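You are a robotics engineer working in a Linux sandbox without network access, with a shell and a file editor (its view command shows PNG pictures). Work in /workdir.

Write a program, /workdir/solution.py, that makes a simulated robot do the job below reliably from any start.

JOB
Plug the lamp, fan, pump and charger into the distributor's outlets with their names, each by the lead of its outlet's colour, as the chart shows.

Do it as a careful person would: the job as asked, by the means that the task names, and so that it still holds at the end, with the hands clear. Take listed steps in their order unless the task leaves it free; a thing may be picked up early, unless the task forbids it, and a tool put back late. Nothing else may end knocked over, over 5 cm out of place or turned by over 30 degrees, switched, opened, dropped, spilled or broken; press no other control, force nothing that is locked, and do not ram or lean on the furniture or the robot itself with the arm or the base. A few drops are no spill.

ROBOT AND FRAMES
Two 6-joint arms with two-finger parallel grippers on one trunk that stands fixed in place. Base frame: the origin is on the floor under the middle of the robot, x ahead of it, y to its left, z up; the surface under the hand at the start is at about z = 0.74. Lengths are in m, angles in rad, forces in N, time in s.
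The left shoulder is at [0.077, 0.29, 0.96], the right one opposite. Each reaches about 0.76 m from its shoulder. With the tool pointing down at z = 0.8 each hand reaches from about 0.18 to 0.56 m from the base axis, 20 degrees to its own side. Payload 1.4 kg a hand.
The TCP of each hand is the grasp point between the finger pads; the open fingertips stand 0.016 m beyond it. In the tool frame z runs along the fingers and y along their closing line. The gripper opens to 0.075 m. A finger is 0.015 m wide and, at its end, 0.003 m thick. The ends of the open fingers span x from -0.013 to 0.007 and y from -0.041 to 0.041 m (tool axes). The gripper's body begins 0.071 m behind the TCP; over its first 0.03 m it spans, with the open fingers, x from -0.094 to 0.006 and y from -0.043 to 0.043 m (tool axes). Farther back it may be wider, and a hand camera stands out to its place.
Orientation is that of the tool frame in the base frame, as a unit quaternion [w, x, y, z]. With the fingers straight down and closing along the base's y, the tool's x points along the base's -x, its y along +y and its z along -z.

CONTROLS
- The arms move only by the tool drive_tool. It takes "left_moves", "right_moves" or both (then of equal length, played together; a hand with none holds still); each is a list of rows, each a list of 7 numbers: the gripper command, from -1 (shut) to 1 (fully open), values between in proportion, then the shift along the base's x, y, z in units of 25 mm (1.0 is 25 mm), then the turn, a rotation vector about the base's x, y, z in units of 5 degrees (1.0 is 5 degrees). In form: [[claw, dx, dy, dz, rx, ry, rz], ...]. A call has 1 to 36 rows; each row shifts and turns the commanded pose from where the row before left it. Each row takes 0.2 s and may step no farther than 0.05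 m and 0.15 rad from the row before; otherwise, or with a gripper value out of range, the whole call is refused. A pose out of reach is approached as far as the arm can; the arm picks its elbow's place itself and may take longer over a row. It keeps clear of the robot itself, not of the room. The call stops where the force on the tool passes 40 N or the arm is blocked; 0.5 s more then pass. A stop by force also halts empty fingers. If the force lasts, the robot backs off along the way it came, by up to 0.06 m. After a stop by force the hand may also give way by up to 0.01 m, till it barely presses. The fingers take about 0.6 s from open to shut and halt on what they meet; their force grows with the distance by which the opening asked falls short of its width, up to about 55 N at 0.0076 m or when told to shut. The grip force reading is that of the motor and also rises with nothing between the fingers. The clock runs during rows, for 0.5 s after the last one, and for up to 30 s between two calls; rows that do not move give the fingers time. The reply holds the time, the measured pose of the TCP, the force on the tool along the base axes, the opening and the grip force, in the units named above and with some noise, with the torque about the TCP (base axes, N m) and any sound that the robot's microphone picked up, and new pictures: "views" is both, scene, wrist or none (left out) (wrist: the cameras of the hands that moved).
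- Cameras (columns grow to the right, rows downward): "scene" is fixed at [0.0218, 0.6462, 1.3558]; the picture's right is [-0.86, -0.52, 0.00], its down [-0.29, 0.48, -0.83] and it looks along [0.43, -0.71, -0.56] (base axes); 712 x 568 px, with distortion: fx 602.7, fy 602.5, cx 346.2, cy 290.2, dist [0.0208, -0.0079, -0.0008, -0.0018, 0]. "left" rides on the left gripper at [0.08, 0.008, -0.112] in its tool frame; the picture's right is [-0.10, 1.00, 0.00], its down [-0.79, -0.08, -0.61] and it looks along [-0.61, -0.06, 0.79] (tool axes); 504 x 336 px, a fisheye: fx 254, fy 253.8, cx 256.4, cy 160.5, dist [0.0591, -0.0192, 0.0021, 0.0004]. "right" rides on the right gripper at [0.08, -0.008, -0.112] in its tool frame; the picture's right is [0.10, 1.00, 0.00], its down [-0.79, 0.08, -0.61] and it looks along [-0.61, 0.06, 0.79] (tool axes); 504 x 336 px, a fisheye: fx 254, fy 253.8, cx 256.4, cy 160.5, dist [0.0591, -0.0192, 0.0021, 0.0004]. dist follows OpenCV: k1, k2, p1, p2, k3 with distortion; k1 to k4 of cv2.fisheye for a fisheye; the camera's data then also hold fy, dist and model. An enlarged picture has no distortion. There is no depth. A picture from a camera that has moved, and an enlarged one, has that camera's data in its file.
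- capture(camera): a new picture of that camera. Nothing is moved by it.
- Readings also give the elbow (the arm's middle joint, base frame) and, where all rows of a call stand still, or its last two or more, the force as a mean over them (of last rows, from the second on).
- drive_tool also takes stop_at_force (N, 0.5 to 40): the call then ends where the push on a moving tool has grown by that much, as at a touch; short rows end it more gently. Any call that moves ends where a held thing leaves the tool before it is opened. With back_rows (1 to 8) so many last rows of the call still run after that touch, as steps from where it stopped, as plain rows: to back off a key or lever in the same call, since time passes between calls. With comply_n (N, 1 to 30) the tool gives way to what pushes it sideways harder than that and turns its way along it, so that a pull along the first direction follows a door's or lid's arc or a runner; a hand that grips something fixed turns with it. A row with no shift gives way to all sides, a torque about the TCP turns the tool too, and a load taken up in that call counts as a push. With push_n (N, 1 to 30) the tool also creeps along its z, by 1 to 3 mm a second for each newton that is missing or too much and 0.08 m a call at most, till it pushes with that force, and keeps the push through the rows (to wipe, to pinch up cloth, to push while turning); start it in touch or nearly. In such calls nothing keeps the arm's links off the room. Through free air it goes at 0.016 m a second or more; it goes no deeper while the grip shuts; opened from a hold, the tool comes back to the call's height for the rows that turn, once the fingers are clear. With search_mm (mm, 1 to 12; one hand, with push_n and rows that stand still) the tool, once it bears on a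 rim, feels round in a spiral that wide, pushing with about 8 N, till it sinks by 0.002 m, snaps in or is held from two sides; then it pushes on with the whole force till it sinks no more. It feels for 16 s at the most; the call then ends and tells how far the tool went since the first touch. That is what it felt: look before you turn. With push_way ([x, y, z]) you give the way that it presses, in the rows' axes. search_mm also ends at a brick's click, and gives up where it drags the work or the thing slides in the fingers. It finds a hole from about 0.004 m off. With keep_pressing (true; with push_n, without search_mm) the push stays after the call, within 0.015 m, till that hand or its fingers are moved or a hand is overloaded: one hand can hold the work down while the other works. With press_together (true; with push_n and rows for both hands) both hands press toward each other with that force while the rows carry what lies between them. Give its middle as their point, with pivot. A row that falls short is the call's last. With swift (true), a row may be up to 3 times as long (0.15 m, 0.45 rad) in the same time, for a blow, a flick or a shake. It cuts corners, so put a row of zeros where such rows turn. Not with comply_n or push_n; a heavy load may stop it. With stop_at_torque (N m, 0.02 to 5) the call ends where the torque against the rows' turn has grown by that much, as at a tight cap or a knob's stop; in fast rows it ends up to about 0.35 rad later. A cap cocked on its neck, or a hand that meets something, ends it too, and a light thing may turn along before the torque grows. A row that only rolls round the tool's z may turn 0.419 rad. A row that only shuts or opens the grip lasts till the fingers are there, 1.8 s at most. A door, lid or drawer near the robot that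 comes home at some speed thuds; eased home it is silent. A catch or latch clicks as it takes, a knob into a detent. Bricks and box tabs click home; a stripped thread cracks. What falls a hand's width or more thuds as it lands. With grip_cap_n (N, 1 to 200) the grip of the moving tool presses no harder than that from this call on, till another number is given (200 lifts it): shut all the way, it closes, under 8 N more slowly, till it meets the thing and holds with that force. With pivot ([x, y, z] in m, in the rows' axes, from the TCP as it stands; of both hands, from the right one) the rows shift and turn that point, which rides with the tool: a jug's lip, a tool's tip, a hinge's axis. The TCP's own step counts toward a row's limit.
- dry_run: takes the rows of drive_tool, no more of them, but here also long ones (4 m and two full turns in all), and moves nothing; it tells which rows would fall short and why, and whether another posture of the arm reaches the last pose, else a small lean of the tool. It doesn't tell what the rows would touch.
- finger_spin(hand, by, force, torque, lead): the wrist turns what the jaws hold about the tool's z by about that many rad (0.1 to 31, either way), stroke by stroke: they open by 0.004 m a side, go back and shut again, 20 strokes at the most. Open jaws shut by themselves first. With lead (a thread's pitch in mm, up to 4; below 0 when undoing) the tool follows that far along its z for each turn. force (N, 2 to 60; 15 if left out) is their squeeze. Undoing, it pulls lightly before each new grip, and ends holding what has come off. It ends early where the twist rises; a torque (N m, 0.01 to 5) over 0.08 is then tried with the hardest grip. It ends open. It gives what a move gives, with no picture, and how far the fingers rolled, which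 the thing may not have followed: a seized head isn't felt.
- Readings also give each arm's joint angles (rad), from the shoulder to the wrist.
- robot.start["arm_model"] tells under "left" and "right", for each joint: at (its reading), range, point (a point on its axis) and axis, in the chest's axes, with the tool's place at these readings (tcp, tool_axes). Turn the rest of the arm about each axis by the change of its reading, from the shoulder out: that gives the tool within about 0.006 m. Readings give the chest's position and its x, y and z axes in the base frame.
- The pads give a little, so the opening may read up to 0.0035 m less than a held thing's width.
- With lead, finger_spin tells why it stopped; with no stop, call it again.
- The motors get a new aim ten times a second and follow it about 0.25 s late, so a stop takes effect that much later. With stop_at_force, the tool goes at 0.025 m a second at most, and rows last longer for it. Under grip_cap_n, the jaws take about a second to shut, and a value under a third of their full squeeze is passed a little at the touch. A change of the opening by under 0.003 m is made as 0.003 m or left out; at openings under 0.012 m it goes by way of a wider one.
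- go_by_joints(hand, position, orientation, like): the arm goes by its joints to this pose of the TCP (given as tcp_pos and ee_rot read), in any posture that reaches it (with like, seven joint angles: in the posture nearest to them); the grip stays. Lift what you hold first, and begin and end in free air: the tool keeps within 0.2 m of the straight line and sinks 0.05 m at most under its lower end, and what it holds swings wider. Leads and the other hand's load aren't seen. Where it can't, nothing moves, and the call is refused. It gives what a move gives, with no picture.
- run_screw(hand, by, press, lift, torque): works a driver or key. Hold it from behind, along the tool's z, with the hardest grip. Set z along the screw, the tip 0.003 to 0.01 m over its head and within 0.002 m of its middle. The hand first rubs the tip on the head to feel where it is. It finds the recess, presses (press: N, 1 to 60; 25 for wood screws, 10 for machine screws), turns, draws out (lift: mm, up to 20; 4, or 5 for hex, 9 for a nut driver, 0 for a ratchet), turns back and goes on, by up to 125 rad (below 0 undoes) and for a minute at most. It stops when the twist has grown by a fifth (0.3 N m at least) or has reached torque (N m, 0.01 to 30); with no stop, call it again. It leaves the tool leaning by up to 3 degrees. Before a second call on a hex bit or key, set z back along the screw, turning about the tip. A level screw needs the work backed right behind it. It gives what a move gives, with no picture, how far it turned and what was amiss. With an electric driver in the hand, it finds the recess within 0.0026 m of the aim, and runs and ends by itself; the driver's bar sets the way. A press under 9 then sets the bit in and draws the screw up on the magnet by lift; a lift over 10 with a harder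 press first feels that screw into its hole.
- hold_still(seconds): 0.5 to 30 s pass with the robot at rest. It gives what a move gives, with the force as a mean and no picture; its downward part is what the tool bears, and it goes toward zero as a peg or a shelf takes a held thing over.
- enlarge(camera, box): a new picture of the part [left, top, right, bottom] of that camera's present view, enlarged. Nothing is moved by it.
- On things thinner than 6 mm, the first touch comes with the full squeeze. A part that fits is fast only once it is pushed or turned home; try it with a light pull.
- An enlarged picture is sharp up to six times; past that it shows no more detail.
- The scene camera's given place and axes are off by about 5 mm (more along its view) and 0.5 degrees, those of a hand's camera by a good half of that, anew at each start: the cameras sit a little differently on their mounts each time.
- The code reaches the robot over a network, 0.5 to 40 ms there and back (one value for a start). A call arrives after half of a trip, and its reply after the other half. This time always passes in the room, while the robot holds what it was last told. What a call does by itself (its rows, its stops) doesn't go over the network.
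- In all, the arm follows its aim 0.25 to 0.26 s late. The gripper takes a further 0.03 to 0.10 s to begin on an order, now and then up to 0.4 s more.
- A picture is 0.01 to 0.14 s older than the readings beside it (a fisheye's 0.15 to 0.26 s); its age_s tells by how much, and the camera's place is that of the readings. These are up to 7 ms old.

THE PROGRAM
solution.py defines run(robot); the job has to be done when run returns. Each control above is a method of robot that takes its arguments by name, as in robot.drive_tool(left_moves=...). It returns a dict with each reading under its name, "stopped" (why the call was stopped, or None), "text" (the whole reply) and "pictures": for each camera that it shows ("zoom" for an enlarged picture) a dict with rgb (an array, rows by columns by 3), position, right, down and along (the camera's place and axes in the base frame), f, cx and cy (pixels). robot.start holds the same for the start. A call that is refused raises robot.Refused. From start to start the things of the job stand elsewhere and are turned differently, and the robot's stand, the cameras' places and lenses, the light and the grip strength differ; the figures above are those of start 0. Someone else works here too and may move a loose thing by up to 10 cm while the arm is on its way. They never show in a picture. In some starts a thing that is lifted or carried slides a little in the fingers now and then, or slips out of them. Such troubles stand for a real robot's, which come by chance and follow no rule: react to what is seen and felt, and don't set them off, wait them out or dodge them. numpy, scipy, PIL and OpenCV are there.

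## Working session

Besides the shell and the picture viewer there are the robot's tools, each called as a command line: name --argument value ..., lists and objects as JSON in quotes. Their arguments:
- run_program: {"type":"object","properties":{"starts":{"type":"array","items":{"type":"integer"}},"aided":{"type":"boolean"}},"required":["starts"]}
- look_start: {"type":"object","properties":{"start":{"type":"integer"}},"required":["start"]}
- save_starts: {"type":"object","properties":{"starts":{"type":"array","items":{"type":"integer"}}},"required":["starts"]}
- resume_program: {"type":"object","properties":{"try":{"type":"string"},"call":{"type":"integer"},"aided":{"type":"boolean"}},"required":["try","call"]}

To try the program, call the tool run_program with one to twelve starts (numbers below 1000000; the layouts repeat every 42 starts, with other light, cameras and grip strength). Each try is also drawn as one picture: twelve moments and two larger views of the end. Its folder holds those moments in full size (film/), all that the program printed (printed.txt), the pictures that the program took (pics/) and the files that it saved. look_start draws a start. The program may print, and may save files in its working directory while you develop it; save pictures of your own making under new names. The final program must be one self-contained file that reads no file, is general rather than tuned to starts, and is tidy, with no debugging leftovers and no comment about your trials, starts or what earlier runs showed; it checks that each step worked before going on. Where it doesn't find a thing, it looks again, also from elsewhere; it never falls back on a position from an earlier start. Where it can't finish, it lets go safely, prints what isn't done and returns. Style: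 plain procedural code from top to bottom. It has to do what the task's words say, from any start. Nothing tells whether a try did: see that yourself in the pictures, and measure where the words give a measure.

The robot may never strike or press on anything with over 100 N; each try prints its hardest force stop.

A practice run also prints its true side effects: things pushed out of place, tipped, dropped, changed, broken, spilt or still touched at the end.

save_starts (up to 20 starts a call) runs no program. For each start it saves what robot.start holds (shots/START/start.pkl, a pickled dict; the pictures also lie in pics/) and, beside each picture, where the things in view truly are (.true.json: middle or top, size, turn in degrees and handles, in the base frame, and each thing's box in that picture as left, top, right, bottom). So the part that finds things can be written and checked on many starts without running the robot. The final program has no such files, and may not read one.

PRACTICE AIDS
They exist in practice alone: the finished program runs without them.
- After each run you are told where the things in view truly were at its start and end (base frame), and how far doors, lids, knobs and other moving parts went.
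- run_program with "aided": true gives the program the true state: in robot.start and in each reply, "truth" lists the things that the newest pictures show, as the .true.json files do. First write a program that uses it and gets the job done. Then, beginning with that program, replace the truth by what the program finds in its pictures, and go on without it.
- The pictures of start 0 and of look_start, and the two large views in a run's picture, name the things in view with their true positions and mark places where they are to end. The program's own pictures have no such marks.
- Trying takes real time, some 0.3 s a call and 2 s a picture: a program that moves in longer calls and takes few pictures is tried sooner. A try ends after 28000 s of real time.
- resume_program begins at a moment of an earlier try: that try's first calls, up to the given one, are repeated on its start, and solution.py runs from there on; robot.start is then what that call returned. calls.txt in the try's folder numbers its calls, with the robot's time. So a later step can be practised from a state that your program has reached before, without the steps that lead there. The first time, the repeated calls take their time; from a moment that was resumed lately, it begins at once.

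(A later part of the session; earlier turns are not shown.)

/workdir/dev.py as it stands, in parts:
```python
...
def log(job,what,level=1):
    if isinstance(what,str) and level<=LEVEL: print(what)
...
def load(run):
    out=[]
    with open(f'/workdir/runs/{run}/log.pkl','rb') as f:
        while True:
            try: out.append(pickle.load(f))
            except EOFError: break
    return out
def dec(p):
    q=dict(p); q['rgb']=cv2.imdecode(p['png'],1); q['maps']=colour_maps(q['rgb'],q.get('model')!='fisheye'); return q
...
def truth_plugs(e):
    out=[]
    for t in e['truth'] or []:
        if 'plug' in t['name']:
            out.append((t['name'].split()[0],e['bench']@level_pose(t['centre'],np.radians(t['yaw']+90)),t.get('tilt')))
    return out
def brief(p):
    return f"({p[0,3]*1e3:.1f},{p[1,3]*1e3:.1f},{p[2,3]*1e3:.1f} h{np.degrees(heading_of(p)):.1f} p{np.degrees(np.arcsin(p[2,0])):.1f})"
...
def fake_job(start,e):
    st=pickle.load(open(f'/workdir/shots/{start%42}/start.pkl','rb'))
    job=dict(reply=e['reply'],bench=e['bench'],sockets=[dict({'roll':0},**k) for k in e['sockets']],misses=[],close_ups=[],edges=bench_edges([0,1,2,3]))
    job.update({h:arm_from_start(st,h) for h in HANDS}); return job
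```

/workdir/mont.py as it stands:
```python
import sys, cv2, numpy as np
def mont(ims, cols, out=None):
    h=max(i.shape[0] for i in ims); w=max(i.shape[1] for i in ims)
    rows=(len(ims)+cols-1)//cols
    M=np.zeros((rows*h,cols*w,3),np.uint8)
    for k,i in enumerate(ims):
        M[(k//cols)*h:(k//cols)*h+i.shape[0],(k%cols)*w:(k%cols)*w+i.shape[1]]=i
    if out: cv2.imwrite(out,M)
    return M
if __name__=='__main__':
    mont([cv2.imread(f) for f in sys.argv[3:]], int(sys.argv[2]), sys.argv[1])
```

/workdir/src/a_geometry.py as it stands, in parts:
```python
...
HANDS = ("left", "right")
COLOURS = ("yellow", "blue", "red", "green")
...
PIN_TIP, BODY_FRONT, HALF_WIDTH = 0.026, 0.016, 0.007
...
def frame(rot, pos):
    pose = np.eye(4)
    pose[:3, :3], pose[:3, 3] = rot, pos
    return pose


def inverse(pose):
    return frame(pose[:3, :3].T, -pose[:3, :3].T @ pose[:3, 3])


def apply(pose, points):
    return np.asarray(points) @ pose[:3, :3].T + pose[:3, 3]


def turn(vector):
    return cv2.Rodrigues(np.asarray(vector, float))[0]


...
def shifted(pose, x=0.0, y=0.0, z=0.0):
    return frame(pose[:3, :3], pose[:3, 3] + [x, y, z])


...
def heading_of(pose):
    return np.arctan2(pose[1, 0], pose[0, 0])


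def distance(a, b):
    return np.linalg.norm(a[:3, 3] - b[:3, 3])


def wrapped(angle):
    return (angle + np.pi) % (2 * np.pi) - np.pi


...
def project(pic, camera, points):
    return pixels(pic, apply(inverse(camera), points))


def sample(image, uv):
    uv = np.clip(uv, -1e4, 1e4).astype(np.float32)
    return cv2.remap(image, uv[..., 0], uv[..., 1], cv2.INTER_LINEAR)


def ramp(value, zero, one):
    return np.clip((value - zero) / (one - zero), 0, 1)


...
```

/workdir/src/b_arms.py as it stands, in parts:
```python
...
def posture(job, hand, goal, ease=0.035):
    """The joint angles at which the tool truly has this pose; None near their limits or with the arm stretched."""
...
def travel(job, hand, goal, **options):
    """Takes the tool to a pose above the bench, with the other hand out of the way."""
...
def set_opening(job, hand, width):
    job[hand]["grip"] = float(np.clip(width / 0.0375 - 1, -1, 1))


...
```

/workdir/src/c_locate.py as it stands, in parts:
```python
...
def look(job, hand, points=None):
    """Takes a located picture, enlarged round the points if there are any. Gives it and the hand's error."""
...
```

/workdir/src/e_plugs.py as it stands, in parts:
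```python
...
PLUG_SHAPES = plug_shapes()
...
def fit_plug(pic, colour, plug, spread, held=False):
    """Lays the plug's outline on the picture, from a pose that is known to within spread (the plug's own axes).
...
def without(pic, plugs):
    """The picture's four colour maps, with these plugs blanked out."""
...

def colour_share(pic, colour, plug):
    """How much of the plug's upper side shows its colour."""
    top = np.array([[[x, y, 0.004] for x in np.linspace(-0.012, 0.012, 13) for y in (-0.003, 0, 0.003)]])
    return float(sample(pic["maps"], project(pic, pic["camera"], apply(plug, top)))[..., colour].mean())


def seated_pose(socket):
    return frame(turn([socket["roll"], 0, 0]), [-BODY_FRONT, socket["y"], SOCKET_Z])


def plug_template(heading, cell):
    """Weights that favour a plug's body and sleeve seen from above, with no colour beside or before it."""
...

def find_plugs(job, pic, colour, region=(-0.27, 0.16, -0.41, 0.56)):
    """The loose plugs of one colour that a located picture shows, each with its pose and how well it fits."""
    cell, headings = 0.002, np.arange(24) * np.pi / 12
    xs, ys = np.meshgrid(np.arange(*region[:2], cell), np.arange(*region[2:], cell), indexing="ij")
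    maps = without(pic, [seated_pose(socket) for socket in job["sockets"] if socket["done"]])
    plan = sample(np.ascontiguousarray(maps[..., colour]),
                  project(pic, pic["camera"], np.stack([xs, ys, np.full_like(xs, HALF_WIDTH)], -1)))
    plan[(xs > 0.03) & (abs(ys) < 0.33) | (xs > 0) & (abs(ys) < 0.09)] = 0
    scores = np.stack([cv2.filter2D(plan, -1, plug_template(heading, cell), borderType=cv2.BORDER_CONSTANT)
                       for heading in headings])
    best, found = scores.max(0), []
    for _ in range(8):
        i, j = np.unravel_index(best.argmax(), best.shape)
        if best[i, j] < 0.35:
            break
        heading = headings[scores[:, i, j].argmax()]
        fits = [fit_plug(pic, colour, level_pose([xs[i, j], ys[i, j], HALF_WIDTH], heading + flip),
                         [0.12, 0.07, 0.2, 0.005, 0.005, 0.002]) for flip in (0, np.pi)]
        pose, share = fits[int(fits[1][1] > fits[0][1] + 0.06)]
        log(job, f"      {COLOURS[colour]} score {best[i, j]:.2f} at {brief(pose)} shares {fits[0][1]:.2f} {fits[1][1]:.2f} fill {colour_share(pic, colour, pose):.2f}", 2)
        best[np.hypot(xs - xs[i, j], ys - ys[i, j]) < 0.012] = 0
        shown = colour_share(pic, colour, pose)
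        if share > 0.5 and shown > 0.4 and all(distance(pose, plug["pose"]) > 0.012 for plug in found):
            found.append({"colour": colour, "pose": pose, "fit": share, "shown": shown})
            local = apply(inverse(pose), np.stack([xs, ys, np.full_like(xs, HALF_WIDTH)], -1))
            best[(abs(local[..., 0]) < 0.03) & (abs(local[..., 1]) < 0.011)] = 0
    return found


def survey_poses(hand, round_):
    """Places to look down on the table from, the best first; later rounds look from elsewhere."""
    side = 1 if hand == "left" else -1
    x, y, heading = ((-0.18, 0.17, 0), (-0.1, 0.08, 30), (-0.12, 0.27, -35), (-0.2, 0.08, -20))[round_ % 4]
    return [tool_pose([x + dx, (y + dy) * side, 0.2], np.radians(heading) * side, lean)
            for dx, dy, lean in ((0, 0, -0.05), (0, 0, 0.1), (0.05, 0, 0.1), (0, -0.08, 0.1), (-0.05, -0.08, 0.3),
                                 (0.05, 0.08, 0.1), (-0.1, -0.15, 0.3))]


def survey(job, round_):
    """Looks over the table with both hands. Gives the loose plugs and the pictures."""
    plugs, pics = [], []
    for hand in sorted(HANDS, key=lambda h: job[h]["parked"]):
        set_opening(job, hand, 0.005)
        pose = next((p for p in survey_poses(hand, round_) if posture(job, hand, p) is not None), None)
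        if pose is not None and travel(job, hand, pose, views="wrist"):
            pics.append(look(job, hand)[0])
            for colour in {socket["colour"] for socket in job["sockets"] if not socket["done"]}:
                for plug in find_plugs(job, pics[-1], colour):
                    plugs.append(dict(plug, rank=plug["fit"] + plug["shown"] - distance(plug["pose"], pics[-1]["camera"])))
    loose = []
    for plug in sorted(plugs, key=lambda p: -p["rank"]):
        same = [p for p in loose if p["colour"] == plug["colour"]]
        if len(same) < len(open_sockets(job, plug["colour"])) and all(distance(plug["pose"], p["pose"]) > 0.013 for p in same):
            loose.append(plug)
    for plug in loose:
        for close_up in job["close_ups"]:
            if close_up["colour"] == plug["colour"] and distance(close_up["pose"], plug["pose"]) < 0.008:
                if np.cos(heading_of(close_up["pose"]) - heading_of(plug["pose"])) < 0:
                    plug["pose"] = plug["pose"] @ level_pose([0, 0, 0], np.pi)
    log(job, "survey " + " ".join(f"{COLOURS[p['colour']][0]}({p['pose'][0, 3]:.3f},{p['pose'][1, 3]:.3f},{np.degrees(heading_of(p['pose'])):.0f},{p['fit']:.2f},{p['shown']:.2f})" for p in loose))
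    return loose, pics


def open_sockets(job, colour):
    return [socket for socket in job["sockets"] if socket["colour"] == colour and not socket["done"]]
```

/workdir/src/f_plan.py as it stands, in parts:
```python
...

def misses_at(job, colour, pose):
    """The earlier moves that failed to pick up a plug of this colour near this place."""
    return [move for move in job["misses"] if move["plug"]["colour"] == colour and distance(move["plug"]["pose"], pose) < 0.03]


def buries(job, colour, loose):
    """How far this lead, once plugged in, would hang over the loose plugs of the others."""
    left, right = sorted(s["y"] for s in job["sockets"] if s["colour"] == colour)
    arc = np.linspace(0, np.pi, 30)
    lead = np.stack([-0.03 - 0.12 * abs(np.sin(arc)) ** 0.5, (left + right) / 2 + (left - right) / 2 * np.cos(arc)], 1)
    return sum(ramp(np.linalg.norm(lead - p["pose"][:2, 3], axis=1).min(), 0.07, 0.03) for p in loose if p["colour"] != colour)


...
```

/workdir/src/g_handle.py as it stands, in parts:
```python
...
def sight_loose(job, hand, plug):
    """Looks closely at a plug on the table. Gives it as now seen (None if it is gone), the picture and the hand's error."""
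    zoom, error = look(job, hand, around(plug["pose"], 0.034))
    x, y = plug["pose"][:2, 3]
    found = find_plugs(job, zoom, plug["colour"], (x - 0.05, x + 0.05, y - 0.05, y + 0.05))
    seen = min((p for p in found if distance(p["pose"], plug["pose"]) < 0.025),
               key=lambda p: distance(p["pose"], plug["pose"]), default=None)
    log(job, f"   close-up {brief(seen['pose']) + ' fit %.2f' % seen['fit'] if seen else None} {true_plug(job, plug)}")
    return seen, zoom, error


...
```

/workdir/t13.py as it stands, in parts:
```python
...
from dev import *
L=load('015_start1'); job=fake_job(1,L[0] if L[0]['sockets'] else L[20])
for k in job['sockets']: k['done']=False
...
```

View /workdir/v/a.png

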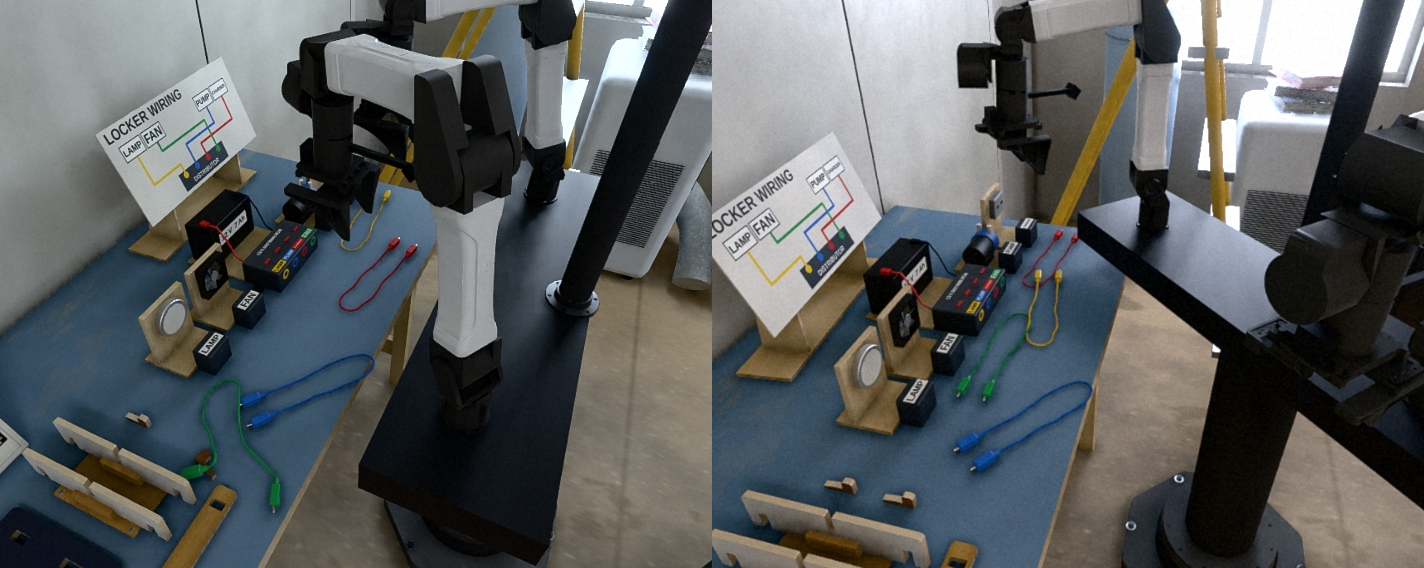

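```bash
cd /workdir && cp -r src src_v1 && python3 - <<'E'
s=open('src/e_plugs.py').read()
a=s.index('def colour_share('); b=s.index('def seated_pose(')
s=s[:a]+'''def colour_share(pic, colour, plug, middle=0.0, length=0.024, width=0.006):
    """How much of a stretch along the plug's axis shows its colour; of the body, if none is given."""
    points = np.array([[[middle + x * length, y * width, 0] for x in np.linspace(-0.5, 0.5, 13) for y in (-0.5, 0, 0.5)]])
    return float(sample(pic["maps"], project(pic, pic["camera"], apply(plug, points)))[..., colour].mean())


def clearance(plug):
    """How high the plug's lowest point is above the table."""
    return apply(plug, np.r_[PLUG_SHAPES[0], [[PIN_TIP, 0, -0.002]]])[:, 2].min()


def fit_loose(pic, colour, place, heading, attitudes):
    """Fits a plug that lies on the table, either way round and at each roll and pitch. Gives the best pose and its fit."""
    ray, fits = place - pic["camera"][:3, 3], []
    for roll, pitch in attitudes:
        for flip in (0, np.pi):
            guess = frame(turn([0, 0, heading + flip]) @ turn([0, pitch, 0]) @ turn([roll, 0, 0]), place)
            pose, share = fit_plug(pic, colour, shifted(guess, *(-ray * clearance(guess) / ray[2])),
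                                   [0.15, 0.08, 0.2, 0.005, 0.005, 0.002])
            cord, ahead = (colour_share(pic, colour, pose, x, 0.006, 0.002) for x in (-0.028, 0.029))
            afloat = max(abs(clearance(pose)) - 0.004, 0)
            fits.append((pose, share + 0.2 * (cord - ahead - 1) - 30 * afloat - 0.04 * abs(roll) - 0.15 * pitch))
        if max(fit for _, fit in fits) > 0.78:
            break
    return max(fits, key=lambda fit: fit[1])


'''+s[b:]
a=s.index('def find_plugs('); b=s.index('def survey_poses(')
s=s[:a]+'''def find_plugs(job, pic, colour, region=(-0.27, 0.16, -0.41, 0.56), pitches=(0,)):
    """What may be loose plugs of one colour in a located picture, each with its pose and how well it fits."""
    cell, headings = 0.002, np.arange(24) * np.pi / 12
    xs, ys = np.meshgrid(np.arange(*region[:2], cell), np.arange(*region[2:], cell), indexing="ij")
    places = np.stack([xs, ys, np.full_like(xs, HALF_WIDTH)], -1)
    maps = without(pic, [seated_pose(socket) for socket in job["sockets"] if socket["done"]])
    plan = sample(np.ascontiguousarray(maps[..., colour]), project(pic, pic["camera"], places))
    plan[(xs > 0.03) & (abs(ys) < 0.33) | (xs > 0) & (abs(ys) < 0.09)] = 0
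    scores = np.stack([cv2.filter2D(plan, -1, plug_template(heading, cell), borderType=cv2.BORDER_CONSTANT)
                       for heading in headings])
    best, found = scores.max(0), []
    for _ in range(8):
        i, j = np.unravel_index(best.argmax(), best.shape)
        if best[i, j] < 0.35:
            break
        pose, fit = fit_loose(pic, colour, places[i, j], headings[scores[:, i, j].argmax()],
                              [(roll, pitch) for pitch in pitches for roll in (0, 0.55, -0.55)])
        shown = colour_share(pic, colour, pose)
        log(job, f"      {COLOURS[colour]} score {best[i, j]:.2f} at {brief(pose)} fit {fit:.2f} fill {shown:.2f}", 2)
        best[np.hypot(xs - xs[i, j], ys - ys[i, j]) < 0.012] = 0
        if fit > 0.2 and shown > 0.4:
            found.append({"colour": colour, "pose": pose, "fit": fit, "shown": shown})
        if fit > 0.5:
            local = apply(inverse(pose), places)
            best[(abs(local[..., 0]) < 0.03) & (abs(local[..., 1]) < 0.011)] = 0
    return found


'''+s[b:]
open('src/e_plugs.py','w').write(s)
E
cat > t17.py <<'E'
import dev,sys
from dev import *
# close-ups: compare with truth
for run in sys.argv[1:]:
    start=int(run.split('start')[1]); L=load(run); job=fake_job(start,L[5])
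    times=[(float(l.split()[0]),l) for l in open(f'runs/{run}/log.txt')]
    col=None; n=0; bad=0; t0=time.time()
    for t,l in times:
        if 'MOVE' in l: col=COLOURS.index(l.split()[3]); xy=np.array([float(v) for v in l.split('(')[1].split(' ')[0].split(',')[:2]])/1e3
        if 'close-up' in l:
            e=min(L,key=lambda e:abs(e['time']-t)); z=dec(e['pics'][-1]); job['sockets']=[dict({'roll':0},**k) for k in e['sockets']]
            x,y=xy; F=[p for p in find_plugs(job,z,col,(x-0.05,x+0.05,y-0.05,y+0.05),(0,0.35,0.8)) if np.linalg.norm(p['pose'][:2,3]-xy)<0.025]
            T=min([k for k in truth_plugs(e) if k[0]==COLOURS[col]],key=lambda k:np.linalg.norm(k[1][:2,3]-xy),default=None)
            p=max(F,key=lambda p:p['fit'],default=None); n+=1
            if T is not None and p is not None: T=min([k for k in truth_plugs(e) if k[0]==COLOURS[col]],key=lambda k:distance(k[1],p['pose']))
            if p is None or T is None or p['fit']<0.62 or abs(wrapped(heading_of(p['pose'])-heading_of(T[1])))>0.15 or distance(p['pose'],T[1])>0.012:
                bad+=1; print(run,t,COLOURS[col],p and (brief(p['pose']),round(p['fit'],2),'roll',round(np.degrees(np.arcsin(p['pose'][2,1])))),'T',T and (brief(T[1]),T[2]))
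    print(run,n,bad,round((time.time()-t0)/n,2))
E
python3 t17.py 015_start1 015_start2 015_start13 015_start24 | sed "s/np.float64//g; s/'//g; s/015_start//"
```

```text
1 112.9 blue ((-200.4,277.5,7.6 h95.8 p0.5), (0.5), roll, 0) T ((-201.2,273.6,7.0 h96.9 p0.0), 90)
1 300.6 blue ((-200.9,277.6,7.0 h95.4 p0.4), (0.61), roll, 0) T ((-201.2,273.6,7.0 h96.9 p0.0), 90)
1 388.9 blue ((-187.7,287.5,6.2 h97.0 p1.9), (0.53), roll, 1) T ((-188.4,282.8,7.0 h97.9 p0.0), 90)
1 408.1 blue ((-200.7,277.2,9.0 h95.3 p3.8), (0.52), roll, 0) T ((-201.2,273.6,7.0 h96.9 p0.0), 90)
1 28 4 2.39
2 516.7 yellow ((-128.8,-184.2,6.6 h-69.0 p-0.8), (0.59), roll, 19) T ((-128.9,-178.0,8.0 h-69.4 p0.0), 90)
2 43 1 2.19
13 97.4 blue ((-149.8,190.1,12.1 h52.0 p11.8), (0.56), roll, -6) T ((-154.5,187.3,21.0 h52.1 p0.0), 90)
13 99.4 blue ((-163.7,187.3,9.6 h71.7 p1.9), (0.49), roll, 1) T ((-162.5,193.3,7.0 h71.1 p0.0), 90)
13 580.7 yellow None T ((-97.2,-39.6,17.0 h-94.9 p0.0), 57)
13 598.9 yellow ((-99.1,-50.1,11.9 h-77.5 p-32.0), (0.29), roll, 23) T ((-97.2,-39.6,17.0 h-94.9 p0.0), 57)
13 623.9 yellow None T ((-97.2,-39.6,17.0 h-94.9 p0.0), 57)
13 645.1 yellow ((-94.1,-62.3,9.2 h-58.5 p2.4), (0.22), roll, 15) T ((-97.2,-39.6,17.0 h-94.9 p0.0), 57)
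13 684.4 yellow ((-98.0,-46.0,12.6 h-78.8 p-30.4), (0.72), roll, 25) T ((-97.2,-39.6,17.0 h-94.9 p0.0), 57)
13 686.5 yellow ((-97.3,-46.2,11.0 h-79.2 p-28.6), (0.7), roll, -49) T ((-98.2,-39.6,17.0 h-94.9 p0.0), 57)
13 699.3 yellow ((-98.4,-46.6,15.7 h-78.5 p-32.3), (0.32), roll, 23) T ((-98.2,-39.6,17.0 h-94.9 p0.0), 57)
13 726.2 yellow ((-98.0,-45.5,13.3 h-78.6 p-30.4), (0.63), roll, 25) T ((-98.2,-39.6,17.0 h-94.9 p0.0), 57)
13 32 10 2.32
24 263.8 blue ((-126.4,250.4,10.3 h71.2 p-1.0), (0.59), roll, -14) T ((-126.2,236.4,21.0 h71.8 p0.0), 90)
24 265.8 blue ((-133.4,229.6,7.1 h96.2 p0.6), (0.56), roll, -1) T ((-132.0,227.3,7.0 h96.8 p0.0), 90)
24 309.4 blue ((-129.9,240.5,10.9 h77.0 p-8.8), (0.23), roll, -5) T ((-127.3,243.4,7.0 h78.8 p0.0), 90)
24 354.2 blue ((-125.5,233.4,21.0 h-85.4 p-65.8), (0.31), roll, 4) T ((-128.0,223.4,21.0 h65.8 p0.0), 90)
24 497.6 blue ((-118.4,230.2,8.7 h46.0 p9.1), (0.48), roll, 12) T ((-126.0,221.4,21.0 h44.8 p0.0), 90)
24 520.2 blue ((-119.9,229.5,10.6 h45.4 p4.3), (0.47), roll, 9) T ((-126.0,221.4,21.0 h44.8 p0.0), 90)
24 534.0 blue ((-119.7,227.8,10.5 h46.7 p8.7), (0.49), roll, 10) T ((-126.0,221.4,21.0 h44.8 p0.0), 90)
24 536.0 blue ((-114.8,235.2,8.8 h44.6 p2.0), (0.48), roll, -22) T ((-126.0,221.4,21.0 h44.8 p0.0), 90)
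24 85 8 2.17
```

```bash
cd /workdir && python3 - <<'E'
s=open('src/e_plugs.py').read()
s=s.replace('''    for roll, pitch in attitudes:
        for flip''','''    for count, (roll, pitch) in enumerate(attitudes):
        for flip''')
s=s.replace('''            afloat = max(abs(clearance(pose)) - 0.004, 0)
            fits.append((pose, share + 0.2 * (cord - ahead - 1) - 30 * afloat - 0.04 * abs(roll) - 0.15 * pitch))
        if max(fit for _, fit in fits) > 0.78:''','''            afloat = ramp(abs(clearance(pose)), 0.004, 0.01)
            fits.append((pose, share + 0.2 * (cord - ahead - 1 - afloat) - 0.04 * abs(roll) - 0.1 * pitch))
        if max(fit for _, fit in fits) > 0.75 - 0.05 * count:''')
s=s.replace('''def find_plugs(job, pic, colour, region=(-0.27, 0.16, -0.41, 0.56), pitches=(0,)):
    """What may be loose plugs of one colour in a located picture, each with its pose and how well it fits."""
    cell, headings = 0.002, np.arange(24) * np.pi / 12
''','''def find_plugs(job, pic, colour, near=None):
    """What may be loose plugs of one colour in a located picture: on the whole table, or near one place."""
    cell, headings = 0.002, np.arange(24) * np.pi / 12
    region = (-0.27, 0.16, -0.41, 0.56) if near is None else np.repeat(near[:2], 2) + [-0.06, 0.06, -0.06, 0.06]
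    attitudes = [(roll, pitch) for pitch in ((0,) if near is None else (0, 0.5, 1)) for roll in (0, 0.55, -0.55)]
''')
s=s.replace('''    best, found = scores.max(0), []
''','''    best, found = scores.max(0), []
    if near is not None:
        best[np.hypot(xs - near[0], ys - near[1]) > 0.025] = 0
''')
s=s.replace('''headings[scores[:, i, j].argmax()],
                              [(roll, pitch) for pitch in pitches for roll in (0, 0.55, -0.55)])''','''headings[scores[:, i, j].argmax()], attitudes)''')
a=s.index('def survey(job'); b=s.index('def open_sockets(')
s=s[:a]+'''def open_sockets(job, colour):
    return [socket for socket in job["sockets"] if socket["colour"] == colour and not socket["done"]]


def misses_at(job, colour, pose):
    """The earlier moves that came to nothing with a plug of this colour near this place."""
    return [move for move in job["misses"] if move["plug"]["colour"] == colour and distance(move["plug"]["pose"], pose) < 0.025]


def loose_plugs(job, pics):
    """The likeliest plugs, as many of each colour as are not plugged in. A close view counts while the plug lies there."""
    seen = []
    for pic, colour in itertools.product(pics, range(4)):
        if open_sockets(job, colour):
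            seen += [dict(plug, rank=plug["fit"] + plug["shown"] - distance(plug["pose"], pic["camera"]))
                     for plug in find_plugs(job, pic, colour)]
    for close_up in job["close_ups"]:
        again = [plug for plug in seen if plug["colour"] == close_up["colour"] and distance(plug["pose"], close_up["pose"]) < 0.012]
        best = max(again, key=lambda plug: plug["rank"], default=None)
        if best and (best["fit"] < 0.55 or abs(np.sin(heading_of(best["pose"]) - heading_of(close_up["pose"]))) < 0.15):
            best.update(close_up, rank=best["rank"] + 0.3)
    loose = []
    for plug in sorted(seen, key=lambda p: 0.15 * len(misses_at(job, p["colour"], p["pose"])) - p["rank"]):
        same = [p for p in loose if p["colour"] == plug["colour"]]
        overlaps = any((abs(apply(inverse(p["pose"]), plug["pose"][:3, 3])[:2]) < (0.028, 0.011)).all() for p in same)
        if len(same) < len(open_sockets(job, plug["colour"])) and not overlaps:
            loose.append(plug)
    return loose


def survey(job, round_):
    """Looks over the table with both hands. Gives the loose plugs and the pictures."""
    pics = []
    for hand in sorted(HANDS, key=lambda h: job[h]["parked"]):
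        set_opening(job, hand, 0.005)
        pose = next((p for p in survey_poses(hand, round_) if posture(job, hand, p) is not None), None)
        if pose is not None and travel(job, hand, pose, views="wrist"):
            pics.append(look(job, hand)[0])
    loose = loose_plugs(job, pics)
    log(job, "survey " + " ".join(f"{COLOURS[p['colour']][0]}({p['pose'][0, 3]:.3f},{p['pose'][1, 3]:.3f},{np.degrees(heading_of(p['pose'])):.0f},{p['fit']:.2f},{p['shown']:.2f})" for p in loose))
    return loose, pics


'''
open('src/e_plugs.py','w').write(s)
s=open('src/f_plan.py').read()
a=s.index('def misses_at('); b=s.index('def buries(')
open('src/f_plan.py','w').write(s[:a]+s[b:])
E
sed -i 's/find_plugs(job,z,col,(x-0.05,x+0.05,y-0.05,y+0.05),(0,0.35,0.8))/find_plugs(job,z,col,xy)/' t17.py
cat > t18.py <<'E'
import dev,sys
from dev import *
for run in sys.argv[1:]:
    start=int(run.split('start')[1]); L=load(run); job=fake_job(start,L[5]); n=0; t0=time.time(); C=dict(ok=0,miss=0,flip=0,false=0); last=None
    for l in open(f'runs/{run}/log.txt'):
        if ' survey ' not in l: continue
        t=float(l.split()[0]); i=min(range(len(L)),key=lambda i:abs(L[i]['time']-t)); es=L[i-1:i+1]
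        if any(len(e['pics'])>1 for e in es): es=es[1:]
        job['sockets']=[dict({'roll':0},**k) for k in es[-1]['sockets']]
        T={}
        for e in es:
            for k in truth_plugs(e):
                if not(k[1][2,3]>0.03 and k[1][0,3]>-0.02): T[tuple(np.round(k[1][:2,3],2))]=k
        key=sorted(T)
        if key==last and n%3: n+=1; continue
        last=key; n+=1
        F=loose_plugs(job,[dec(e['pics'][0]) for e in es]); out=[]; used=set()
        for k in T.values():
            p=min([p for p in F if COLOURS[p['colour']]==k[0]],key=lambda p:distance(p['pose'],k[1]),default=None)
            if p is None or distance(p['pose'],k[1])>0.02: C['miss']+=1; out.append('MISS '+k[0][0]+brief(k[1])); continue
            used.add(id(p))
            if np.cos(heading_of(p['pose'])-heading_of(k[1]))<0.9: C['flip']+=1; out.append(f"FLIP {k[0][0]}{brief(k[1])} {p['fit']:.2f}")
            else: C['ok']+=1
        for p in F:
            if id(p) not in used: C['false']+=1; out.append(f"FALSE {COLOURS[p['colour']][0]}{brief(p['pose'])} {p['fit']:.2f}")
        if out: print(run,t,' '.join(out))
    print(run,C,round((time.time()-t0)/n,2))
E
(python3 t18.py 015_start1 015_start2 > /tmp/o1 & python3 t18.py 015_start13 015_start24 > /tmp/o2; wait); cat /tmp/o1 /tmp/o2 | sed -E 's/015_start//; s/([0-9]+)\.[0-9]([,) ])/\1\2/g; s/ p-?0\)/)/g' | cut -c1-170
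```

```text
1 176 FALSE b(-187,270,6 h-92) 0.36
1 225 FALSE b(-188,299,6 h96) 0.35
1 274 FALSE b(-188,300,6 h95) 0.38
1 {'ok': 59, 'miss': 0, 'flip': 0, 'false': 3} 2.24
2 {'ok': 64, 'miss': 0, 'flip': 0, 'false': 0} 2.53
13 74 FALSE b(-149,203,6 h51) 0.70
13 442 MISS y(-55,-196,7 h-64) FALSE y(-143,-47,8 h27 p-2) 0.27
13 490 MISS y(-44,-186,7 h-90) FALSE y(-31,-396,9 h-1 p-1) 0.31
13 577 FLIP y(-97,-39,17 h-94) 0.41
13 633 FLIP y(-97,-39,17 h-94) 0.31
13 {'ok': 59, 'miss': 2, 'flip': 2, 'false': 3} 2.03
24 302 FLIP b(-127,243,7 h78) 0.53
24 346 FALSE b(-142,186,6 h-103) 0.38
24 447 FLIP b(-130,216,7 h71) 0.63
24 491 FLIP b(-130,216,7 h71) 0.23 FALSE b(-124,231,9 h44) 0.64
24 515 FLIP b(-130,216,7 h71) 0.66 FALSE b(-119,245,5 h48) 0.68
24 {'ok': 82, 'miss': 0, 'flip': 4, 'false': 3} 1.79
```

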